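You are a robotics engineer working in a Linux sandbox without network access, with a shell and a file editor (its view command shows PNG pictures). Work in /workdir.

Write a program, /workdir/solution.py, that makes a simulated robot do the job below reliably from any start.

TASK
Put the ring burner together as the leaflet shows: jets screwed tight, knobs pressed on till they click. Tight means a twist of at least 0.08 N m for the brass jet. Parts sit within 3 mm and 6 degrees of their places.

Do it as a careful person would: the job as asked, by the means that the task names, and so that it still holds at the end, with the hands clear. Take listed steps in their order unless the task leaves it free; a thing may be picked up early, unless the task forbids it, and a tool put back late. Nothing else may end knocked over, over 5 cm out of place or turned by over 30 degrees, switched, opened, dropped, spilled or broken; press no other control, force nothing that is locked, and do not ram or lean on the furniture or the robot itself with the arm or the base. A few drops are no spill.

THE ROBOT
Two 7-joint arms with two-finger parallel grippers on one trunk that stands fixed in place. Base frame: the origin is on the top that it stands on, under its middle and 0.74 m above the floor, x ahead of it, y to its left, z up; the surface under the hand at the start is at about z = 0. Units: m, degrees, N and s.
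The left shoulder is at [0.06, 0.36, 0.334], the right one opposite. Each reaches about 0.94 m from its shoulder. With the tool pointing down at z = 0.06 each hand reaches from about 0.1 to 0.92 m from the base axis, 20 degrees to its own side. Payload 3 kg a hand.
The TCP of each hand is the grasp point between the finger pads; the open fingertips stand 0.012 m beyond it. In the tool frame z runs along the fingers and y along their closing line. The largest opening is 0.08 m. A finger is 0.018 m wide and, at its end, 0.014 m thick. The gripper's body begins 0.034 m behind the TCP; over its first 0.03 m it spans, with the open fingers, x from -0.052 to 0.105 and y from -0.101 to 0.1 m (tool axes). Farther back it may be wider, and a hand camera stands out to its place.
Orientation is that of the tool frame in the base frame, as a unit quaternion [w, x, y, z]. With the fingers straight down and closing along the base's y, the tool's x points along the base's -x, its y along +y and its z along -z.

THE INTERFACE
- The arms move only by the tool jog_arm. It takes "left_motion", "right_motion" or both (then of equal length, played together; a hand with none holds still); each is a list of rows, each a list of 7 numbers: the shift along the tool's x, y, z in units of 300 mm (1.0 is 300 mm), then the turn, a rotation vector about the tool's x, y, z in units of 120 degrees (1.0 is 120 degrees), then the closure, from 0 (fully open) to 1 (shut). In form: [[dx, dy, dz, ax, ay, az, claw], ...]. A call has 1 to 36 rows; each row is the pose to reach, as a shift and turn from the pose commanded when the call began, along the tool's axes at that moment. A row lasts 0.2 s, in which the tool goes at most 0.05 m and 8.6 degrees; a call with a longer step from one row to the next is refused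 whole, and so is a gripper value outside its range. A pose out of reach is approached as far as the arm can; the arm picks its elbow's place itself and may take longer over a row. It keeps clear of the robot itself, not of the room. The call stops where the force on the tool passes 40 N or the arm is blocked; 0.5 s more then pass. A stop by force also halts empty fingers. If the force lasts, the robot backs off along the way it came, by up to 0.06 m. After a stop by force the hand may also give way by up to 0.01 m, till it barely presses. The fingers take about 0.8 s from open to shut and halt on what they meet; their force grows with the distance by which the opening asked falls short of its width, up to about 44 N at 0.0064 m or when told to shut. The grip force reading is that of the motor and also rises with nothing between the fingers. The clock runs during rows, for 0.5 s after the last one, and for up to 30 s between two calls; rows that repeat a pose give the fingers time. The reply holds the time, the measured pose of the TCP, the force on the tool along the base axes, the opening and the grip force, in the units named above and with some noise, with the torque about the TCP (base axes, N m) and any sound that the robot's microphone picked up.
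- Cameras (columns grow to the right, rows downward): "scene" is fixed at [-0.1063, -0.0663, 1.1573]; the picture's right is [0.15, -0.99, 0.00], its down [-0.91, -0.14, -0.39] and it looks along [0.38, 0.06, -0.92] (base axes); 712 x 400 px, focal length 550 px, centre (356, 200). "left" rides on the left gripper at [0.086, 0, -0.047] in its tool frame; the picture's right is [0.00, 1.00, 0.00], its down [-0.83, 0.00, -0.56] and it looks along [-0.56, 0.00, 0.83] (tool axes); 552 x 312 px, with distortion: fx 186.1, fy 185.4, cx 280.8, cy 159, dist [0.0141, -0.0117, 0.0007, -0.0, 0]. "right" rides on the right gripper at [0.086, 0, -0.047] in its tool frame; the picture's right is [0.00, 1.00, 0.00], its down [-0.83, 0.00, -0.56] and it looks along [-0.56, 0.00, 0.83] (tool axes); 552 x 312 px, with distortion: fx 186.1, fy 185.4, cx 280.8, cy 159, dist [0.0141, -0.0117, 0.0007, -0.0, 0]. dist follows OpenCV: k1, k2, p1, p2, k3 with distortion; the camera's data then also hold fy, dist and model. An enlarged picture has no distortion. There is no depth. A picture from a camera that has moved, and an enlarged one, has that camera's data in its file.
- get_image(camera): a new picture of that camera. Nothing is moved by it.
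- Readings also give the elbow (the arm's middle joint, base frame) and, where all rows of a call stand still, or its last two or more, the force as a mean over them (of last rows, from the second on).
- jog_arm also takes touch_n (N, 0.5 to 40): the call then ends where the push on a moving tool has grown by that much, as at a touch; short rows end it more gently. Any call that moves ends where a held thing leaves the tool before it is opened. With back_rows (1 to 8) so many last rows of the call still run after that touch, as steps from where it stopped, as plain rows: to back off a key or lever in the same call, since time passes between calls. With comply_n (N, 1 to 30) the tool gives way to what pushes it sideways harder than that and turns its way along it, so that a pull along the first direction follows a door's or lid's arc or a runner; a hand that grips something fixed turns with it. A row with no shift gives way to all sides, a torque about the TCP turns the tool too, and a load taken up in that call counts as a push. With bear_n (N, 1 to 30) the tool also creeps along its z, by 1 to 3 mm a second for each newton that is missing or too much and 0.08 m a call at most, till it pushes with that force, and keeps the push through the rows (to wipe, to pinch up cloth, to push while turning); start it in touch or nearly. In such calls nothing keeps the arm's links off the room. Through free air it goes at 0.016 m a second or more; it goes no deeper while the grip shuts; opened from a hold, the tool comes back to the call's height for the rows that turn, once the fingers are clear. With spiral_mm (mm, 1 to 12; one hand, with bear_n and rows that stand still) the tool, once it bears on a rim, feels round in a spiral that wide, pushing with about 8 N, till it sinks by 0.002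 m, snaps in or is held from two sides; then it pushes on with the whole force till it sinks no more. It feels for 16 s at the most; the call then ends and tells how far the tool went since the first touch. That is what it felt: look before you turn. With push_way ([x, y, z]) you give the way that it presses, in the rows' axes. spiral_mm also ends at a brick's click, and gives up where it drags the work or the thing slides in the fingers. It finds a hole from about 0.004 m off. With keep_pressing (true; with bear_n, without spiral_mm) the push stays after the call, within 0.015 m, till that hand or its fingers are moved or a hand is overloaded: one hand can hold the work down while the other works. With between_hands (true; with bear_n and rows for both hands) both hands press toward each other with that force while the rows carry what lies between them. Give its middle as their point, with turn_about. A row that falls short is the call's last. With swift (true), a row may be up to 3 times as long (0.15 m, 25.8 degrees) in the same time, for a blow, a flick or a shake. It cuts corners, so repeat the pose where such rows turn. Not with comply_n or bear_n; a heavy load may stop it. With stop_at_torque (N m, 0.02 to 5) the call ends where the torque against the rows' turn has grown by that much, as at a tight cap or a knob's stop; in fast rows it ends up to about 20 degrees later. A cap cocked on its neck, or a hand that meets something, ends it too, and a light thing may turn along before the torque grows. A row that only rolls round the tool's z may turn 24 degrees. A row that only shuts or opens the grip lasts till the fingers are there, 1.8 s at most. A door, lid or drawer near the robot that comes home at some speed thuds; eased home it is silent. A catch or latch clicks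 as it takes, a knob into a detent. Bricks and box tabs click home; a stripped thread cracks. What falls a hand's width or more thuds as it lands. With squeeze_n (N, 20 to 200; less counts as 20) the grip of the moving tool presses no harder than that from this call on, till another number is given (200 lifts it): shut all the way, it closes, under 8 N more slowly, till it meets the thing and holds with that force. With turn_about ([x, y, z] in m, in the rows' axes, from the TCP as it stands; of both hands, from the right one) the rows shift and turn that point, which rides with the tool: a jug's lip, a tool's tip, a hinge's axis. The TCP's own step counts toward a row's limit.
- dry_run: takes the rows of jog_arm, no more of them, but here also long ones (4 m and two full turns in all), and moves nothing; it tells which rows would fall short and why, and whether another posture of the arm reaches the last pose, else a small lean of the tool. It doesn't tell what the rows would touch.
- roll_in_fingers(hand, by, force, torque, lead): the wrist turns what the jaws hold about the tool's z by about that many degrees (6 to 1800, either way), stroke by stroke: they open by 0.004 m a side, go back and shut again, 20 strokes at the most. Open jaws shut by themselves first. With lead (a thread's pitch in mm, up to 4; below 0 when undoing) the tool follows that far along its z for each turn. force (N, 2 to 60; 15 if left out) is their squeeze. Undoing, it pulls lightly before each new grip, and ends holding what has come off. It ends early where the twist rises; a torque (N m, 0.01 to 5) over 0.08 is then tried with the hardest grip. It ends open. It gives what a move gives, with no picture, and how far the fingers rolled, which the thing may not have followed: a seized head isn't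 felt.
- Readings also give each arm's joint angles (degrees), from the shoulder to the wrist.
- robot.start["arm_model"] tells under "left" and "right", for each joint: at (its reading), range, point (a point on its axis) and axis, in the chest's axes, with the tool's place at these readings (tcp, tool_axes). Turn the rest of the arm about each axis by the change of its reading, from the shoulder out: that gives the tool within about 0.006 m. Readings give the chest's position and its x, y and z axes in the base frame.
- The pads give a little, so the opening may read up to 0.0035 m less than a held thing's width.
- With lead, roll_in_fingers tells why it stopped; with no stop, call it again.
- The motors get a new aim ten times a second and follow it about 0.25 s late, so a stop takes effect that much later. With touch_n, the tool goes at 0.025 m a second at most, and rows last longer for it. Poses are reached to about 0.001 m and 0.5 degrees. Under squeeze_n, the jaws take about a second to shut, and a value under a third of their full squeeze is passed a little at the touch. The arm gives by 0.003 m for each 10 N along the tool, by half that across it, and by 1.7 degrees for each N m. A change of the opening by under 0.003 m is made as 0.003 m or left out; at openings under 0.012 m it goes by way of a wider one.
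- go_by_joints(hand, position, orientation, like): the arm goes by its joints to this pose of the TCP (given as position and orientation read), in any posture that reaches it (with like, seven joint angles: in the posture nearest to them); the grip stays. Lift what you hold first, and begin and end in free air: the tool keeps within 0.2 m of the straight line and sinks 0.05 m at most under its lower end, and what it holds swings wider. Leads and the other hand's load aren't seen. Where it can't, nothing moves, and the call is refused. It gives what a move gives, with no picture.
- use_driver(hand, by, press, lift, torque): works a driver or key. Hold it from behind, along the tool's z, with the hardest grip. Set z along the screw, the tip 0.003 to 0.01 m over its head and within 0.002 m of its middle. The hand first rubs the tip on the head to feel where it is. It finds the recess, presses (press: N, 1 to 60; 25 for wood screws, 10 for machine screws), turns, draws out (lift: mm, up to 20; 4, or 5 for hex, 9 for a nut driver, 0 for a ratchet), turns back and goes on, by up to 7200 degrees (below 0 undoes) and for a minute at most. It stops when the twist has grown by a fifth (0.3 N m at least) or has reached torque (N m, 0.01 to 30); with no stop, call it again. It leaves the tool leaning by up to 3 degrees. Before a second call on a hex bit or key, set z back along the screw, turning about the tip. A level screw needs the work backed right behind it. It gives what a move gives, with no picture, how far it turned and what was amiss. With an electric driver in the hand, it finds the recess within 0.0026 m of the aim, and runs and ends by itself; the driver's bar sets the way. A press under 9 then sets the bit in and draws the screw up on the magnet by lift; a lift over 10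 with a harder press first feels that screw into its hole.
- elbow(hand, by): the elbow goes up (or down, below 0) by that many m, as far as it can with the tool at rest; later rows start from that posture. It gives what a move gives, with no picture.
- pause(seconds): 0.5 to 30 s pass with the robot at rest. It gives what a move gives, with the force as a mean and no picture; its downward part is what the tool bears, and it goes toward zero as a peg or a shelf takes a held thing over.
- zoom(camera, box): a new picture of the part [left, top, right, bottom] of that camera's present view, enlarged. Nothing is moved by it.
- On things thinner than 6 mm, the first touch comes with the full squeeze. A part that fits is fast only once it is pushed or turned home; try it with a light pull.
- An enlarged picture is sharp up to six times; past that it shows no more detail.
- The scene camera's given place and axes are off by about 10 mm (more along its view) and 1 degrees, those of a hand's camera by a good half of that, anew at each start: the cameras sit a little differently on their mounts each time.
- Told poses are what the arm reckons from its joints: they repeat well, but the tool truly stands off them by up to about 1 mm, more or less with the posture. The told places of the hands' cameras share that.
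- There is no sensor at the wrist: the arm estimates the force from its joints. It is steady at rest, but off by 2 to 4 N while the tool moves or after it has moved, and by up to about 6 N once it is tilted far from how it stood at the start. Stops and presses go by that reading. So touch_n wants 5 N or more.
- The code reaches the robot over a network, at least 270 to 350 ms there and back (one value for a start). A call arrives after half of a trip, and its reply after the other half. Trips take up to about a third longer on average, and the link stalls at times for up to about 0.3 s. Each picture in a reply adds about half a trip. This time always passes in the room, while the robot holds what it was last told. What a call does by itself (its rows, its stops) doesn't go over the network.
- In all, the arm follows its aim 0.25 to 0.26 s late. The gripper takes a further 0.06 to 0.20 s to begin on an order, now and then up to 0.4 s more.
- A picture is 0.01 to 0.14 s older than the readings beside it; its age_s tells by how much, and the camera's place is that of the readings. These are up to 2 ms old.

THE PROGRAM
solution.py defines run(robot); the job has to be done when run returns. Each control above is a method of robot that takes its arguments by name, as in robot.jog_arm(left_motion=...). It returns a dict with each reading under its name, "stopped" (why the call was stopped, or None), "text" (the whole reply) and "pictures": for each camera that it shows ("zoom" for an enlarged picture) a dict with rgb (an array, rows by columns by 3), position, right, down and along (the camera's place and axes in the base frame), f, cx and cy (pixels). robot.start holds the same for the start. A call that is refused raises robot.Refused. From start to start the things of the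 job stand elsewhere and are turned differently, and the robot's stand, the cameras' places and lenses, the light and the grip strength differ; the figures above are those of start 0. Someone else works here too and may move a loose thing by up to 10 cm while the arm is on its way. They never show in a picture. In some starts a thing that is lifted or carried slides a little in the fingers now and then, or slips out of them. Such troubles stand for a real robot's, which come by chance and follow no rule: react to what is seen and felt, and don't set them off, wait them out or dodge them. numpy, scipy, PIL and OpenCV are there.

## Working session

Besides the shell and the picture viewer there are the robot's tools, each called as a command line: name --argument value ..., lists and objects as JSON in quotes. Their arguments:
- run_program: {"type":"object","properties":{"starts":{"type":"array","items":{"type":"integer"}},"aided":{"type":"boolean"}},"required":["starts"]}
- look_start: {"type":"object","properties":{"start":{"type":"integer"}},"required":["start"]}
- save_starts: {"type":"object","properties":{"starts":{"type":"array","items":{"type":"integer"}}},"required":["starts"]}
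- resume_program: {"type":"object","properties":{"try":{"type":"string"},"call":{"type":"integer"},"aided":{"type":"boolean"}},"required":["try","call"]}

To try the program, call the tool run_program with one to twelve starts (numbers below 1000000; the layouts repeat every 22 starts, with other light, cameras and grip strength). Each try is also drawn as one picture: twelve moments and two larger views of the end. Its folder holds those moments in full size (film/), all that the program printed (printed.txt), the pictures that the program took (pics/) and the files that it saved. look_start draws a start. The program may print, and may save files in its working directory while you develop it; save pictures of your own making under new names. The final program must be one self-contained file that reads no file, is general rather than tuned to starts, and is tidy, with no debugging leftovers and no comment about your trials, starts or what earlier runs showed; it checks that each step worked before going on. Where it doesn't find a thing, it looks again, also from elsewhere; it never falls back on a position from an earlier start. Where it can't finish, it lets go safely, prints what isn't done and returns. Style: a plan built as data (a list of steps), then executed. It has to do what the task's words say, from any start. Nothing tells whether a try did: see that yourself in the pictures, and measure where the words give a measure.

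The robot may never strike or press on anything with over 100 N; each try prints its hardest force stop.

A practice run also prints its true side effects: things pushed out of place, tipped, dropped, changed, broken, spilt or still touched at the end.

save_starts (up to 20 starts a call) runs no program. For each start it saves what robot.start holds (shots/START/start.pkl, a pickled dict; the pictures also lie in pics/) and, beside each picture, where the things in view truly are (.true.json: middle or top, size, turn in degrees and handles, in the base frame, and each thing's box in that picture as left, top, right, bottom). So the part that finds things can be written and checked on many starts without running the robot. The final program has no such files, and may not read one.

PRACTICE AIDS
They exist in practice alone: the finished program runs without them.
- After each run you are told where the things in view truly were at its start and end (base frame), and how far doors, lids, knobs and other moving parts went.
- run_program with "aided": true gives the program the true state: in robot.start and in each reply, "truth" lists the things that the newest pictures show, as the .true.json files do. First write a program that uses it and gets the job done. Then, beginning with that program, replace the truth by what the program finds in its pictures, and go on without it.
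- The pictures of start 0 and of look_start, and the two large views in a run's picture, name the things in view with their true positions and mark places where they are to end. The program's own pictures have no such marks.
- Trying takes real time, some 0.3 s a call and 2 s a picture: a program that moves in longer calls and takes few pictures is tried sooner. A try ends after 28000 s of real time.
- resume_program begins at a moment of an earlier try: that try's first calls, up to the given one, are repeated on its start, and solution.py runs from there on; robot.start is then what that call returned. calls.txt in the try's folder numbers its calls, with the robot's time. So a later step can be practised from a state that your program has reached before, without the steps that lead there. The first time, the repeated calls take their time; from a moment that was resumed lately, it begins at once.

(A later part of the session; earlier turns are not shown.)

```bash
cd /workdir && ls && wc -l src/*.py && ls data | head -100
```

```text
data
dev.py
ed.py
exp1.py
exp2.py
exp3.py
exp4.py
exp5.py
exp6.py
fake.py
hook.py
kin.py
lg
mk.py
pics
runs
shots
solution.py
src
start0
tmp
vdev.py
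vw
xl.py
  289 src/a_geometry.py
   56 src/b_shapes.py
  107 src/c_kinematics.py
  281 src/d_vision.py
  126 src/e_arm.py
  202 src/f_room.py
  141 src/g_search.py
  193 src/h_moves.py
  305 src/i_job.py
   72 src/j_plan.py
 1772 total
found0.pkl
found1.pkl
found10.pkl
found11.pkl
found12.pkl
found13.pkl
found14.pkl
found15.pkl
found16.pkl
found17.pkl
found18.pkl
found19.pkl
found2.pkl
found20.pkl
found21.pkl
found3.pkl
found4.pkl
found5.pkl
found6.pkl
found7.pkl
found8.pkl
found9.pkl
keys.pkl
mount0left.pkl
mount0right.pkl
mount10left.pkl
mount10right.pkl
mount11left.pkl
mount11right.pkl
mount12left.pkl
mount12right.pkl
mount13left.pkl
mount13right.pkl
mount14left.pkl
mount14right.pkl
mount15left.pkl
mount15right.pkl
mount16left.pkl
mount16right.pkl
mount17left.pkl
mount17right.pkl
mount18left.pkl
mount18right.pkl
mount19left.pkl
mount19right.pkl
mount1left.pkl
mount1right.pkl
mount20left.pkl
mount20right.pkl
mount21left.pkl
mount21right.pkl
mount2left.pkl
mount2right.pkl
mount3left.pkl
mount3right.pkl
mount4left.pkl
mount4right.pkl
mount5left.pkl
mount5right.pkl
mount6left.pkl
mount6right.pkl
mount7left.pkl
mount7right.pkl
mount8left.pkl
mount8right.pkl
mount9left.pkl
mount9right.pkl
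survey0.pkl
survey1.pkl
survey10.pkl
survey11.pkl
survey12.pkl
survey13.pkl
survey14.pkl
survey15.pkl
survey16.pkl
survey17.pkl
survey18.pkl
survey19.pkl
survey2.pkl
survey20.pkl
survey21.pkl
survey3.pkl
survey4.pkl
survey5.pkl
survey6.pkl
survey7.pkl
survey8.pkl
survey9.pkl
```

```bash
cd /workdir && cat src/a_geometry.py src/b_shapes.py src/c_kinematics.py
```

```text
import itertools
from collections import Counter, namedtuple
from dataclasses import dataclass

import cv2
import numpy as np
from scipy.optimize import least_squares
from scipy.spatial import cKDTree
from scipy.spatial.transform import Rotation

MM = 0.001
X, Y, Z = np.eye(3)


# ---------------------------------------------------------------- poses

def unit(v):
    return np.asarray(v, float) / (np.linalg.norm(v, axis=-1, keepdims=True) + 1e-12)


def spin(vector):
    """Rotation matrix of a rotation vector in radians."""
    return cv2.Rodrigues(np.asarray(vector, float))[0]


def turn(axis, degrees):
    return spin(unit(axis) * np.radians(degrees))


def spin_vector(R):
    return Rotation.from_matrix(R).as_rotvec()


def angle(a, b):
    return np.degrees(np.arccos(np.clip(unit(a) @ unit(b), -1, 1)))


def swing(a, b):
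    """The shortest rotation that takes direction a to direction b."""
    axis = np.cross(a, b)
    if np.linalg.norm(axis) < 1e-9:
        axis = np.cross(a, X if abs(unit(a)[0]) < 0.9 else Y)
    return turn(axis, angle(a, b))


def pose(p=(0, 0, 0), R=None):
    T = np.eye(4)
    T[:3, 3] = p
    if R is not None:
        T[:3, :3] = R
    return T


def inverse(T):
    return pose(-T[:3, :3].T @ T[:3, 3], T[:3, :3].T)


def apply(T, points):
    return np.asarray(points, float) @ T[:3, :3].T + T[:3, 3]


def shifted(T, by):
    return pose(T[:3, 3] + by, T[:3, :3])


def turned(T, R, about):
    return pose(about + R @ (T[:3, 3] - about), R @ T[:3, :3])


def apart(A, B):
    """Distance and angle in degrees between two poses."""
    return (np.linalg.norm(A[:3, 3] - B[:3, 3]),
            np.degrees(np.linalg.norm(spin_vector(A[:3, :3].T @ B[:3, :3]))))


def blend(A, B, shares):
    """Poses at these shares of the straight way from A to B."""
    vector = spin_vector(A[:3, :3].T @ B[:3, :3])
    return [pose(A[:3, 3] + s * (B[:3, 3] - A[:3, 3]), A[:3, :3] @ spin(s * vector)) for s in shares]


def between(A, B, step=20 * MM, step_degrees=8):
    """Evenly spaced poses from A (left out) to B."""
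    distance, degrees = apart(A, B)
    count = int(max(1, np.ceil(distance / step), np.ceil(degrees / step_degrees)))
    return blend(A, B, np.arange(1, count + 1) / count)


def apply_all(poses, points):
    return np.einsum('nij,pj->npi', poses[:, :3, :3], points) + poses[:, None, :3, 3]


def pointing_down(yaw, tilt=0):
    """A tool orientation; at yaw 0 the camera is on the robot's side, and a positive tilt lifts it."""
    return turn(Z, yaw) @ turn(Y, 180 + tilt)


# ---------------------------------------------------------------- solids

class Solid:
    """A flat outline (mm) swept into space, with its signed distance and its edges."""

    def __init__(self, outlines, at):
        self.outlines = [np.array(o, float) * MM for o in outlines]
        self.at = np.eye(4) if at is None else at
        self.back = inverse(self.at)
        corners = np.vstack(self.outlines)
        self.cell = max(0.2 * MM, np.ptp(corners, axis=0).max() / 500)
        self.low = corners.min(0) - 12 * MM
        self.high = corners.max(0) + 12 * MM
        columns, rows = np.ceil((self.high - self.low) / self.cell).astype(int) + 1
        mask = np.zeros((rows, columns), np.uint8)
        cv2.fillPoly(mask, [np.round((o - self.low) / self.cell * 16).astype(np.int32)
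                            for o in self.filled()], 1, shift=4)
        outside, inside = (cv2.distanceTransform(m, cv2.DIST_L2, 5) for m in (1 - mask, mask))
        self.field = (outside - np.maximum(inside - 1, 0)) * self.cell

    def filled(self):
        return self.outlines

    def flat_distance(self, a, b):
        ca, cb = np.clip(a, self.low[0], self.high[0]), np.clip(b, self.low[1], self.high[1])
        near = self.field[((cb - self.low[1]) / self.cell + 0.5).astype(int),
                          ((ca - self.low[0]) / self.cell + 0.5).astype(int)]
        return near + np.hypot(a - ca, b - cb)

    def sides(self):
        for outline in self.outlines:
            yield from zip(outline, np.roll(outline, -1, axis=0))


def line(a, b, step):
    count = max(1, int(round(np.linalg.norm(np.subtract(b, a)) / step)))
    s = (np.arange(count)[:, None] + 0.5) / count
    return a + s * np.subtract(b, a), np.tile(unit(np.subtract(b, a)), (count, 1))


def circle(radius, z, step):
    count = max(10, int(2 * np.pi * radius / step))
    t = np.arange(count) * 2 * np.pi / count
    return (np.c_[radius * np.cos(t), radius * np.sin(t), np.full(count, z)],
            np.c_[-np.sin(t), np.cos(t), np.zeros(count)])


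def joined(pairs):
    return tuple(np.vstack(column) for column in zip(*pairs))


class Lathe(Solid):
    """A solid of revolution about z, from (radius, z) corners."""

    def __init__(self, profile, at=None):
        super().__init__([profile], at)

    def filled(self):
        outline = self.outlines[0].copy()
        outline[outline[:, 0] == 0, 0] = -12 * MM
        return [outline]

    def distance(self, p):
        return self.flat_distance(np.hypot(p[..., 0], p[..., 1]), p[..., 2])

    def creases(self, step):
        return joined(circle(r, z, step) for r, z in self.outlines[0] if r > 0)

    def contours(self, eye, step):
        """The lines along which the view from the eye grazes the cones and cylinders."""
        found = []
        for (r0, z0), (r1, z1) in self.sides():
            if abs(z1 - z0) < step or r0 + r1 == 0:
                continue
            cosine = (r0 + (r1 - r0) * (eye[2] - z0) / (z1 - z0)) / (np.hypot(*eye[:2]) + 1e-9)
            if abs(cosine) < 1:
                for t in np.arctan2(eye[1], eye[0]) + np.arccos(cosine) * np.array([-1, 1]):
                    way = np.array([np.cos(t), np.sin(t), 0])
                    found.append(line(r0 * way + z0 * Z, r1 * way + z1 * Z, step))
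        return found

    def skin(self, step):
        rings = [p for a, b in self.sides() for p in [a, *line(a, b, step)[0][1:]]]
        return np.vstack([circle(r, z, step)[0] for r, z in rings if r > 0])


class Prism(Solid):
    """Outlines in x and y (later ones are holes), drawn out between two heights."""

    def __init__(self, outlines, heights, at=None):
        super().__init__(outlines, at)
        self.heights = np.array(heights, float) * MM

    def distance(self, p):
        flat = self.flat_distance(p[..., 0], p[..., 1])
        tall = np.abs(p[..., 2] - self.heights.mean()) - np.ptp(self.heights) / 2
        return np.minimum(np.maximum(flat, tall), 0) + np.hypot(np.maximum(flat, 0), np.maximum(tall, 0))

    def creases(self, step):
        found = [line(np.r_[a, z], np.r_[b, z], step) for a, b in self.sides() for z in self.heights]
        found += [line(np.r_[a, self.heights[0]], np.r_[a, self.heights[1]], step)
                  for outline in self.outlines if len(outline) < 16 for a in outline]
        return joined(found)

    def contours(self, eye, step):
        return []

    def skin(self, step):
        grid = np.stack(np.meshgrid(*map(np.arange, self.low, self.high, (step, step))), -1).reshape(-1, 2)
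        face = grid[self.flat_distance(*grid.T) <= 0]
        rim = np.vstack([np.vstack([a, line(a, b, step)[0]]) for a, b in self.sides()])
        levels = np.linspace(*self.heights, int(np.ptp(self.heights) / step) + 2)
        return np.vstack([np.c_[face, np.full(len(face), z)] for z in self.heights]
                         + [np.c_[rim, np.full(len(rim), z)] for z in levels])


def rectangle(x0, x1, y0, y1):
    return [(x0, y0), (x1, y0), (x1, y1), (x0, y1)]


def block(x0, x1, y0, y1, z0, z1, at=None):
    return Prism([rectangle(x0, x1, y0, y1)], (z0, z1), at)


def polygon(radius, count, x=0, y=0, phase=0):
    t = np.radians(phase) + np.arange(count) * 2 * np.pi / count
    return np.c_[x + radius * np.cos(t), y + radius * np.sin(t)]


def mm(x=0, y=0, z=0, R=None):
    return pose(np.array([x, y, z]) * MM, R)


class Shape:
    """A rigid union of solids, less the bores."""

    def __init__(self, solids, bores=(), step=1.5):
        self.solids, self.bores, self.step = list(solids), list(bores), step * MM
        self.creases = joined((apply(s.at, p), t @ s.at[:3, :3].T)
                              for s in self.solids + self.bores for p, t in [s.creases(self.step)])
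        on_surface = np.abs(self.distance(self.creases[0])) < 0.8 * MM
        self.creases = tuple(column[on_surface] for column in self.creases)
        low, high = self.creases[0].min(0), self.creases[0].max(0)
        self.middle = (low + high) / 2
        self.radius = np.linalg.norm(self.creases[0] - self.middle, axis=1).max()
        self.skins, self.sketches = {}, {}

    def distance(self, points):
        distance = np.min([s.distance(apply(s.back, points)) for s in self.solids], axis=0)
        for bore in self.bores:
            distance = np.maximum(distance, -bore.distance(apply(bore.back, points)))
        return distance

    def skin(self, step=4 * MM):
        if step not in self.skins:
            self.skins[step] = np.vstack([apply(s.at, s.skin(step)) for s in self.solids])
        return self.skins[step]

    def hides(self, points, eye):
        """Which of the points this shape hides from the eye (all in its own frame)."""
        way = unit(eye - points)
        nearest = np.sum((self.middle - points) * way, axis=1)
        half = self.radius ** 2 - np.sum((points + nearest[:, None] * way - self.middle) ** 2, axis=1)
        half = np.sqrt(np.maximum(half, 0))
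        gone = np.maximum(nearest - half, 0.8 * MM)
        end = np.minimum(nearest + half, np.linalg.norm(eye - points, axis=1) - 20 * MM)
        hidden = np.zeros(len(points), bool)
        live = np.flatnonzero(gone < end)
        while len(live):
            distance = self.distance(points[live] + gone[live, None] * way[live])
            hidden[live] = distance < -0.1 * MM
            gone[live] += np.maximum(distance, 0.4 * MM + 0.15 * np.minimum(gone[live], 15 * MM))
            live = live[~hidden[live] & (gone[live] < end[live])]
        return hidden

    def edges(self, eye, thin=1):
        """Points and tangents of the edges that are seen from the eye."""
        found = [self.creases]
        for s in self.solids:
            found += [(apply(s.at, p), t @ s.at[:3, :3].T) for p, t in s.contours(apply(s.back, eye), self.step)]
        points, tangents = (column[::thin] for column in joined(found))
        seen = ~self.hides(points, eye)
        return points[seen], tangents[seen]

    def sketch(self, eye):
        """Fewer points of the edges, as seen from about the eye."""
        way = eye - self.middle
        key = (*np.round(5 * unit(way)), np.round(2 * np.log(np.linalg.norm(way))))
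        if key not in self.sketches:
            self.sketches[key] = self.edges(self.middle + unit(key[:3]) * np.exp(key[3] / 2),
                                            thin=max(1, len(self.creases[0]) // 300))
        return self.sketches[key]
# ---------------------------------------------------------------- the parts (mm, standing on z = 0)

BOARD_TOP = 10 * MM
STUDS = [(0, 0), (0, -68), (0, 68)]
STEMS = [(-143, -34), (-143, 34)]
SOCKETS = [mm(R=turn(Z, bearing)) @ mm(112.4) for bearing in (45, -45, 135, -135)]
ON_EDGE = mm(R=turn(X, 90))


def lathe(*profile, step=1.5):
    return Shape([Lathe(profile)], step=step)


BOARD = Shape([block(-190, 150, -440, 440, -10, 0), block(-189, 149, -439, 439, -50, -1)], step=6)
LEAFLET = Shape([Prism([[(152, -10), (304, 253), (330, 253), (330, -10)]], (-213, 213), ON_EDGE)], step=30)
FITTINGS = Shape(
    [Lathe([(0, 19.7), (11.9, 19.7), (11.9, 26.2), (10.5, 28), (3.8, 28), (3.8, 36.2), (0, 36.2)], mm(*at))
     for at in STUDS]
    + [Prism([polygon(11.1, 6)], (27.9, 36), mm(*at)) for at in STEMS]
    + [Lathe([(0, 36), (3.9, 36), (3.9, 47), (2.9, 48), (0, 48)], mm(*at)) for at in STEMS]
    + [Lathe([(0, 54.3), (4.2, 54.3), (4.2, 87), (0, 87)], mm(-143.5, 0, 20.3) @ ON_EDGE)])
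FRAME = Shape(
    [Lathe([(0, 0), (115, 0), (115, 14), (127.4, 14), (127.4, 19.7), (0, 19.7)]),
     block(-164.1, -115.5, -54.3, 54.3, 0, 27.9), *FITTINGS.solids]
    + [Prism([rectangle(-15.3, 15.3, -9.3, 9.3), rectangle(-12.4, 12.4, -6.4, 6.4)], (19.7, 62), at)
       for at in SOCKETS])

JET = lathe((4.5, 0), (8.35, 0), (8.35, 11.6), (8.35, 15.4), (3, 23.9), (0.7, 23.9), (0.7, 10), (4.5, 10), step=0.8)
TUBE = lathe((12.5, 0), (22, 0), (22, 3.2), (18, 3.2), (18, 54.4), (17, 55.4), (14, 55.4), (14, 61.5),
             (12.5, 62.6), (9.3, 62.6), (9.3, 40), (12.5, 36))
COLLAR = lathe((19, 0), (21.8, 0), (21.8, 18), (19, 18))
CUP = lathe((14.7, 0), (28, 0), (28, 17.3), (25, 17.3), (24.1, 16.3), (24.1, 7), (16.2, 7), (14.7, 5.3))
CAP = lathe((0, 0), (23, 0), (23, 5), (28.1, 5), (28.1, 12.6), (21.5, 17.6), (0, 18))
KNOB = lathe((4, 0), (16.6, 0), (16.6, 13.3), (15.4, 13.3), (15.4, 19.8), (0, 21.5), (0, 12), (4, 12))
BURNER_RING = Shape(
    [Lathe([(46.7, 0), (89.8, 0), (89.8, 18), (86.5, 18), (86.5, 8), (49.9, 8), (49.9, 18), (46.7, 18)])],
    [Lathe([(0, -9), (14.6, -9), (14.6, 0), (14.6, 8), (14.6, 19), (0, 19)], mm(0, y)) for y in (-68, 68)], step=3)
FLAME_RING = lathe((50.5, 0), (86, 0), (86, 6), (90, 6), (90, 10), (84, 15.8), (52, 15.8), (46, 10),
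                   (46, 6), (50.5, 6), step=3)
SUPPORT = Shape([Prism([[(-10.5, 0), (10.5, 0), (10.5, 86.6), (5.8, 92), (-52, 92), (-52, 82.4), (-10.5, 72.7)]],
                       (-4.8, 4.8), ON_EDGE)])
HOLDER = Shape([Prism([rectangle(-15.5, 15.5, -9.5, 9.5), rectangle(-11.5, 11.5, -6, 6)], (0, 22))])

# ---------------------------------------------------------------- the hand (mm, tool frame)

SIDEWAYS = mm(R=np.c_[Y, Z, X])
FINGER = Shape([Prism([[(0, 12), (13, 12), (15, 9), (15, -4), (26, -23), (26, -34), (0, -34)]], (-9, 9), SIDEWAYS)])
PALM = Shape([Prism([[(-20, -34), (20, -34), (32, -70), (32, -100), (-32, -100), (-32, -70)]], (-102, 102), ON_EDGE),
              Prism([[(-26, -41), (-45, -41), (-52, -48), (-52, -86), (-26, -86)]], (-21, 21), ON_EDGE),
              Prism([[(66, -60), (90, -46), (99, -52), (105, -62), (75, -90), (30, -100), (30, -86)]],
                    (-14, 14), ON_EDGE)], step=5)
CAMERA = mm(86, 0, -47, np.c_[Y, (-0.8269, 0, -0.5624), (-0.5624, 0, 0.8269)])


def finger_places(gap):
    return [pose(side * gap / 2 * Y, turn(Z, 90 - 90 * side)) for side in (1, -1)]
# ---------------------------------------------------------------- kinematics

JOINT_OFFSETS = np.array([(0, 0, 0), (0, 0, 0), (0, 0, 0), (82.5, 0, 316), (-82.5, 0, 384), (0, 0, 0),
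                          (-88, 0, 0)]) * MM
TOOL_LENGTH = 207 * MM
# Rods that cover the arm: link (-1 is the foot), both ends and radius in mm, number of balls.
RODS = [(-1, (0, 0, -290), (0, 0, -210), 72, 3), (-1, (-85, 0, -290), (-50, 0, -255), 70, 2),
        (0, (0, 0, -140), (0, -25, -70), 58, 2), (0, (0, -70, 0), (0, 70, 0), 58, 4),
        (1, (0, 25, 70), (0, 0, 210), 57, 4), (2, (50, 35, 265), (50, 35, 265), 57, 1),
        (3, (0, -58, 0), (0, 58, 0), 55, 3), (3, (-50, -35, 50), (-82.5, 0, 100), 57, 2),
        (4, (0, 0, -240), (0, -10, -190), 55, 2), (4, (0, -45, -145), (0, -85, -50), 38, 4),
        (4, (0, 0, 0), (0, -80, 0), 50, 3), (5, (-45, 0, -10), (-45, 0, -10), 52, 1),
        (6, (0, 0, -42), (0, 0, 75), 47, 4), (6, (0, -72, 140), (0, 72, 140), 38, 5),
        (6, (-32, 0, 143), (55, 0, 128), 27, 3), (6, (88, 0, 147), (88, 0, 147), 20, 1),
        (6, (0, -45, 195), (0, 45, 195), 20, 4)]
BALL_LINK, BALL_AT, BALL_RADIUS = map(np.array, zip(*[
    (link, at * MM, radius * MM) for link, a, b, radius, count in RODS for at in np.linspace(a, b, count)]))
HAND_BALLS = (BALL_LINK == 6) & (BALL_AT[:, 2] > 0.1)
UPPER_BALLS = (BALL_LINK >= 0) & (BALL_LINK <= 4)
BALL_PAIRS = np.nonzero((BALL_LINK[:, None] - BALL_LINK >= 4) & (BALL_LINK < 2)
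                        | HAND_BALLS[:, None] & (BALL_LINK >= 2) & (BALL_LINK <= 4))
# Postures to start a search from: turn of the first joint off the target's bearing, then joints two to six.
SEEDS = [(0, 0, 0, 125, 0, 55), (0, 45, 0, 70, 0, 65)] + [
    np.multiply(seed, (side, 1, side, 1, side, 1)) for side in (1, -1)
    for seed in [(-35, 30, 35, 125, -25, 35), (-70, 50, 60, 145, -60, 30), (0, 30, 0, 155, 150, 0),
                 (-40, 45, 35, 155, -120, 25)]]


class Linkage:
    """One arm's kinematics. Joint angles are in radians and count alike for both arms."""

    def __init__(self, model, chest):
        self.shoulder = np.array(chest) + model['point'][0]
        self.signs = np.where(np.arange(7) % 2, 1, np.sign(model['axis'][0][2]))
        self.low, self.high = np.sort(np.radians(model['range']) * self.signs[:, None], axis=1).T
        self.side = np.sign(self.shoulder[1])

    def frames(self, q):
        R = np.broadcast_to(np.eye(3), q.shape[:-1] + (3, 3))
        p = np.broadcast_to(self.shoulder, q.shape[:-1] + (3,))
        turns, places = [], []
        for joint, offset in enumerate(JOINT_OFFSETS):
            p = p + R @ offset
            a, b = (2, 0) if joint % 2 else (0, 1)
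            cos, sin = np.cos(q[..., joint, None]), np.sin(q[..., joint, None])
            before, R = R, R.copy()
            R[..., a] = cos * before[..., a] + sin * before[..., b]
            R[..., b] = cos * before[..., b] - sin * before[..., a]
            turns.append(R)
            places.append(p)
        return np.stack(turns, -3), np.stack(places, -2)

    def tool(self, q):
        R, p = self.frames(q)
        T = np.tile(np.eye(4), q.shape[:-1] + (1, 1))
        T[..., :3, :3], T[..., :3, 3] = R[..., 6, :, :], p[..., 6, :] + TOOL_LENGTH * R[..., 6, :, 2]
        return T

    def balls(self, q):
        R, p = self.frames(q)
        centres = p[..., BALL_LINK, :] + np.einsum('...bij,bj->...bi', R[..., BALL_LINK, :, :], BALL_AT)
        centres[..., BALL_LINK < 0, :] = self.shoulder + BALL_AT[BALL_LINK < 0]
        return centres

    def own_clearance(self, balls):
        a, b = BALL_PAIRS
        return (np.linalg.norm(balls[..., a, :] - balls[..., b, :], axis=-1) - BALL_RADIUS[a] - BALL_RADIUS[b]).min(-1)

    def play(self, q):
        """How far the nearest joint is from its stop, in degrees."""
        return np.degrees(np.minimum(q - self.low, self.high - q).min(-1))

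    def follow(self, q, targets, rounds=6):
        """The postures nearest to q that reach the targets, and which of them do."""
        for _ in range(rounds):
            R, p = self.frames(q)
            tcp = p[:, 6] + TOOL_LENGTH * R[:, 6, :, 2]
            axes = np.stack([R[:, joint, :, 1 if joint % 2 else 2] for joint in range(7)], 1)
            J = np.concatenate([np.cross(axes, tcp[:, None] - p), 0.2 * axes], 2)
            error = np.c_[targets[:, :3, 3] - tcp, 0.2 * spin_vector(targets[:, :3, :3] @ R[:, 6].transpose(0, 2, 1))]
            step = (J @ np.linalg.solve(J.transpose(0, 2, 1) @ J + 1e-4 * np.eye(6), error[..., None]))[..., 0]
            step /= np.maximum(1, np.abs(step).max(1, keepdims=True) / 0.4)
            q = np.clip(q + step, self.low, self.high)
        return q, np.linalg.norm(error, axis=1) < 0.5 * MM

    def trace(self, q, path):
        """The postures along a path of poses, or None where the arm can't follow it."""
        postures = [q]
        for target in path:
            q, reached = self.follow(postures[-1][None], target[None])
            if not reached[0]:
                return None
            postures.append(q[0])
        return np.array(postures)

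    def postures(self, targets):
        """For each target and each seed a posture, and whether it reaches the target."""
        way = targets[:, :3, 3] - TOOL_LENGTH * targets[:, :3, 2] - self.shoulder
        q = np.tile(np.radians(np.c_[SEEDS, np.zeros(len(SEEDS))]), (len(targets), 1))
        q[:, 0] += np.repeat(np.arctan2(way[:, 1], way[:, 0]), len(SEEDS))
        targets = np.repeat(targets, len(SEEDS), axis=0)
        rest = self.tool(q)[:, :3, :3].transpose(0, 2, 1) @ targets[:, :3, :3]
        roll = np.arctan2(rest[:, 1, 0] - rest[:, 0, 1], rest[:, 0, 0] + rest[:, 1, 1])
        middle = (self.low[6] + self.high[6]) / 2
        q[:, 6] = middle + (roll - middle + np.pi) % (2 * np.pi) - np.pi
        q, reached = self.follow(np.clip(q, self.low, self.high), targets, rounds=14)
        return q.reshape(-1, len(SEEDS), 7), reached.reshape(-1, len(SEEDS))
```

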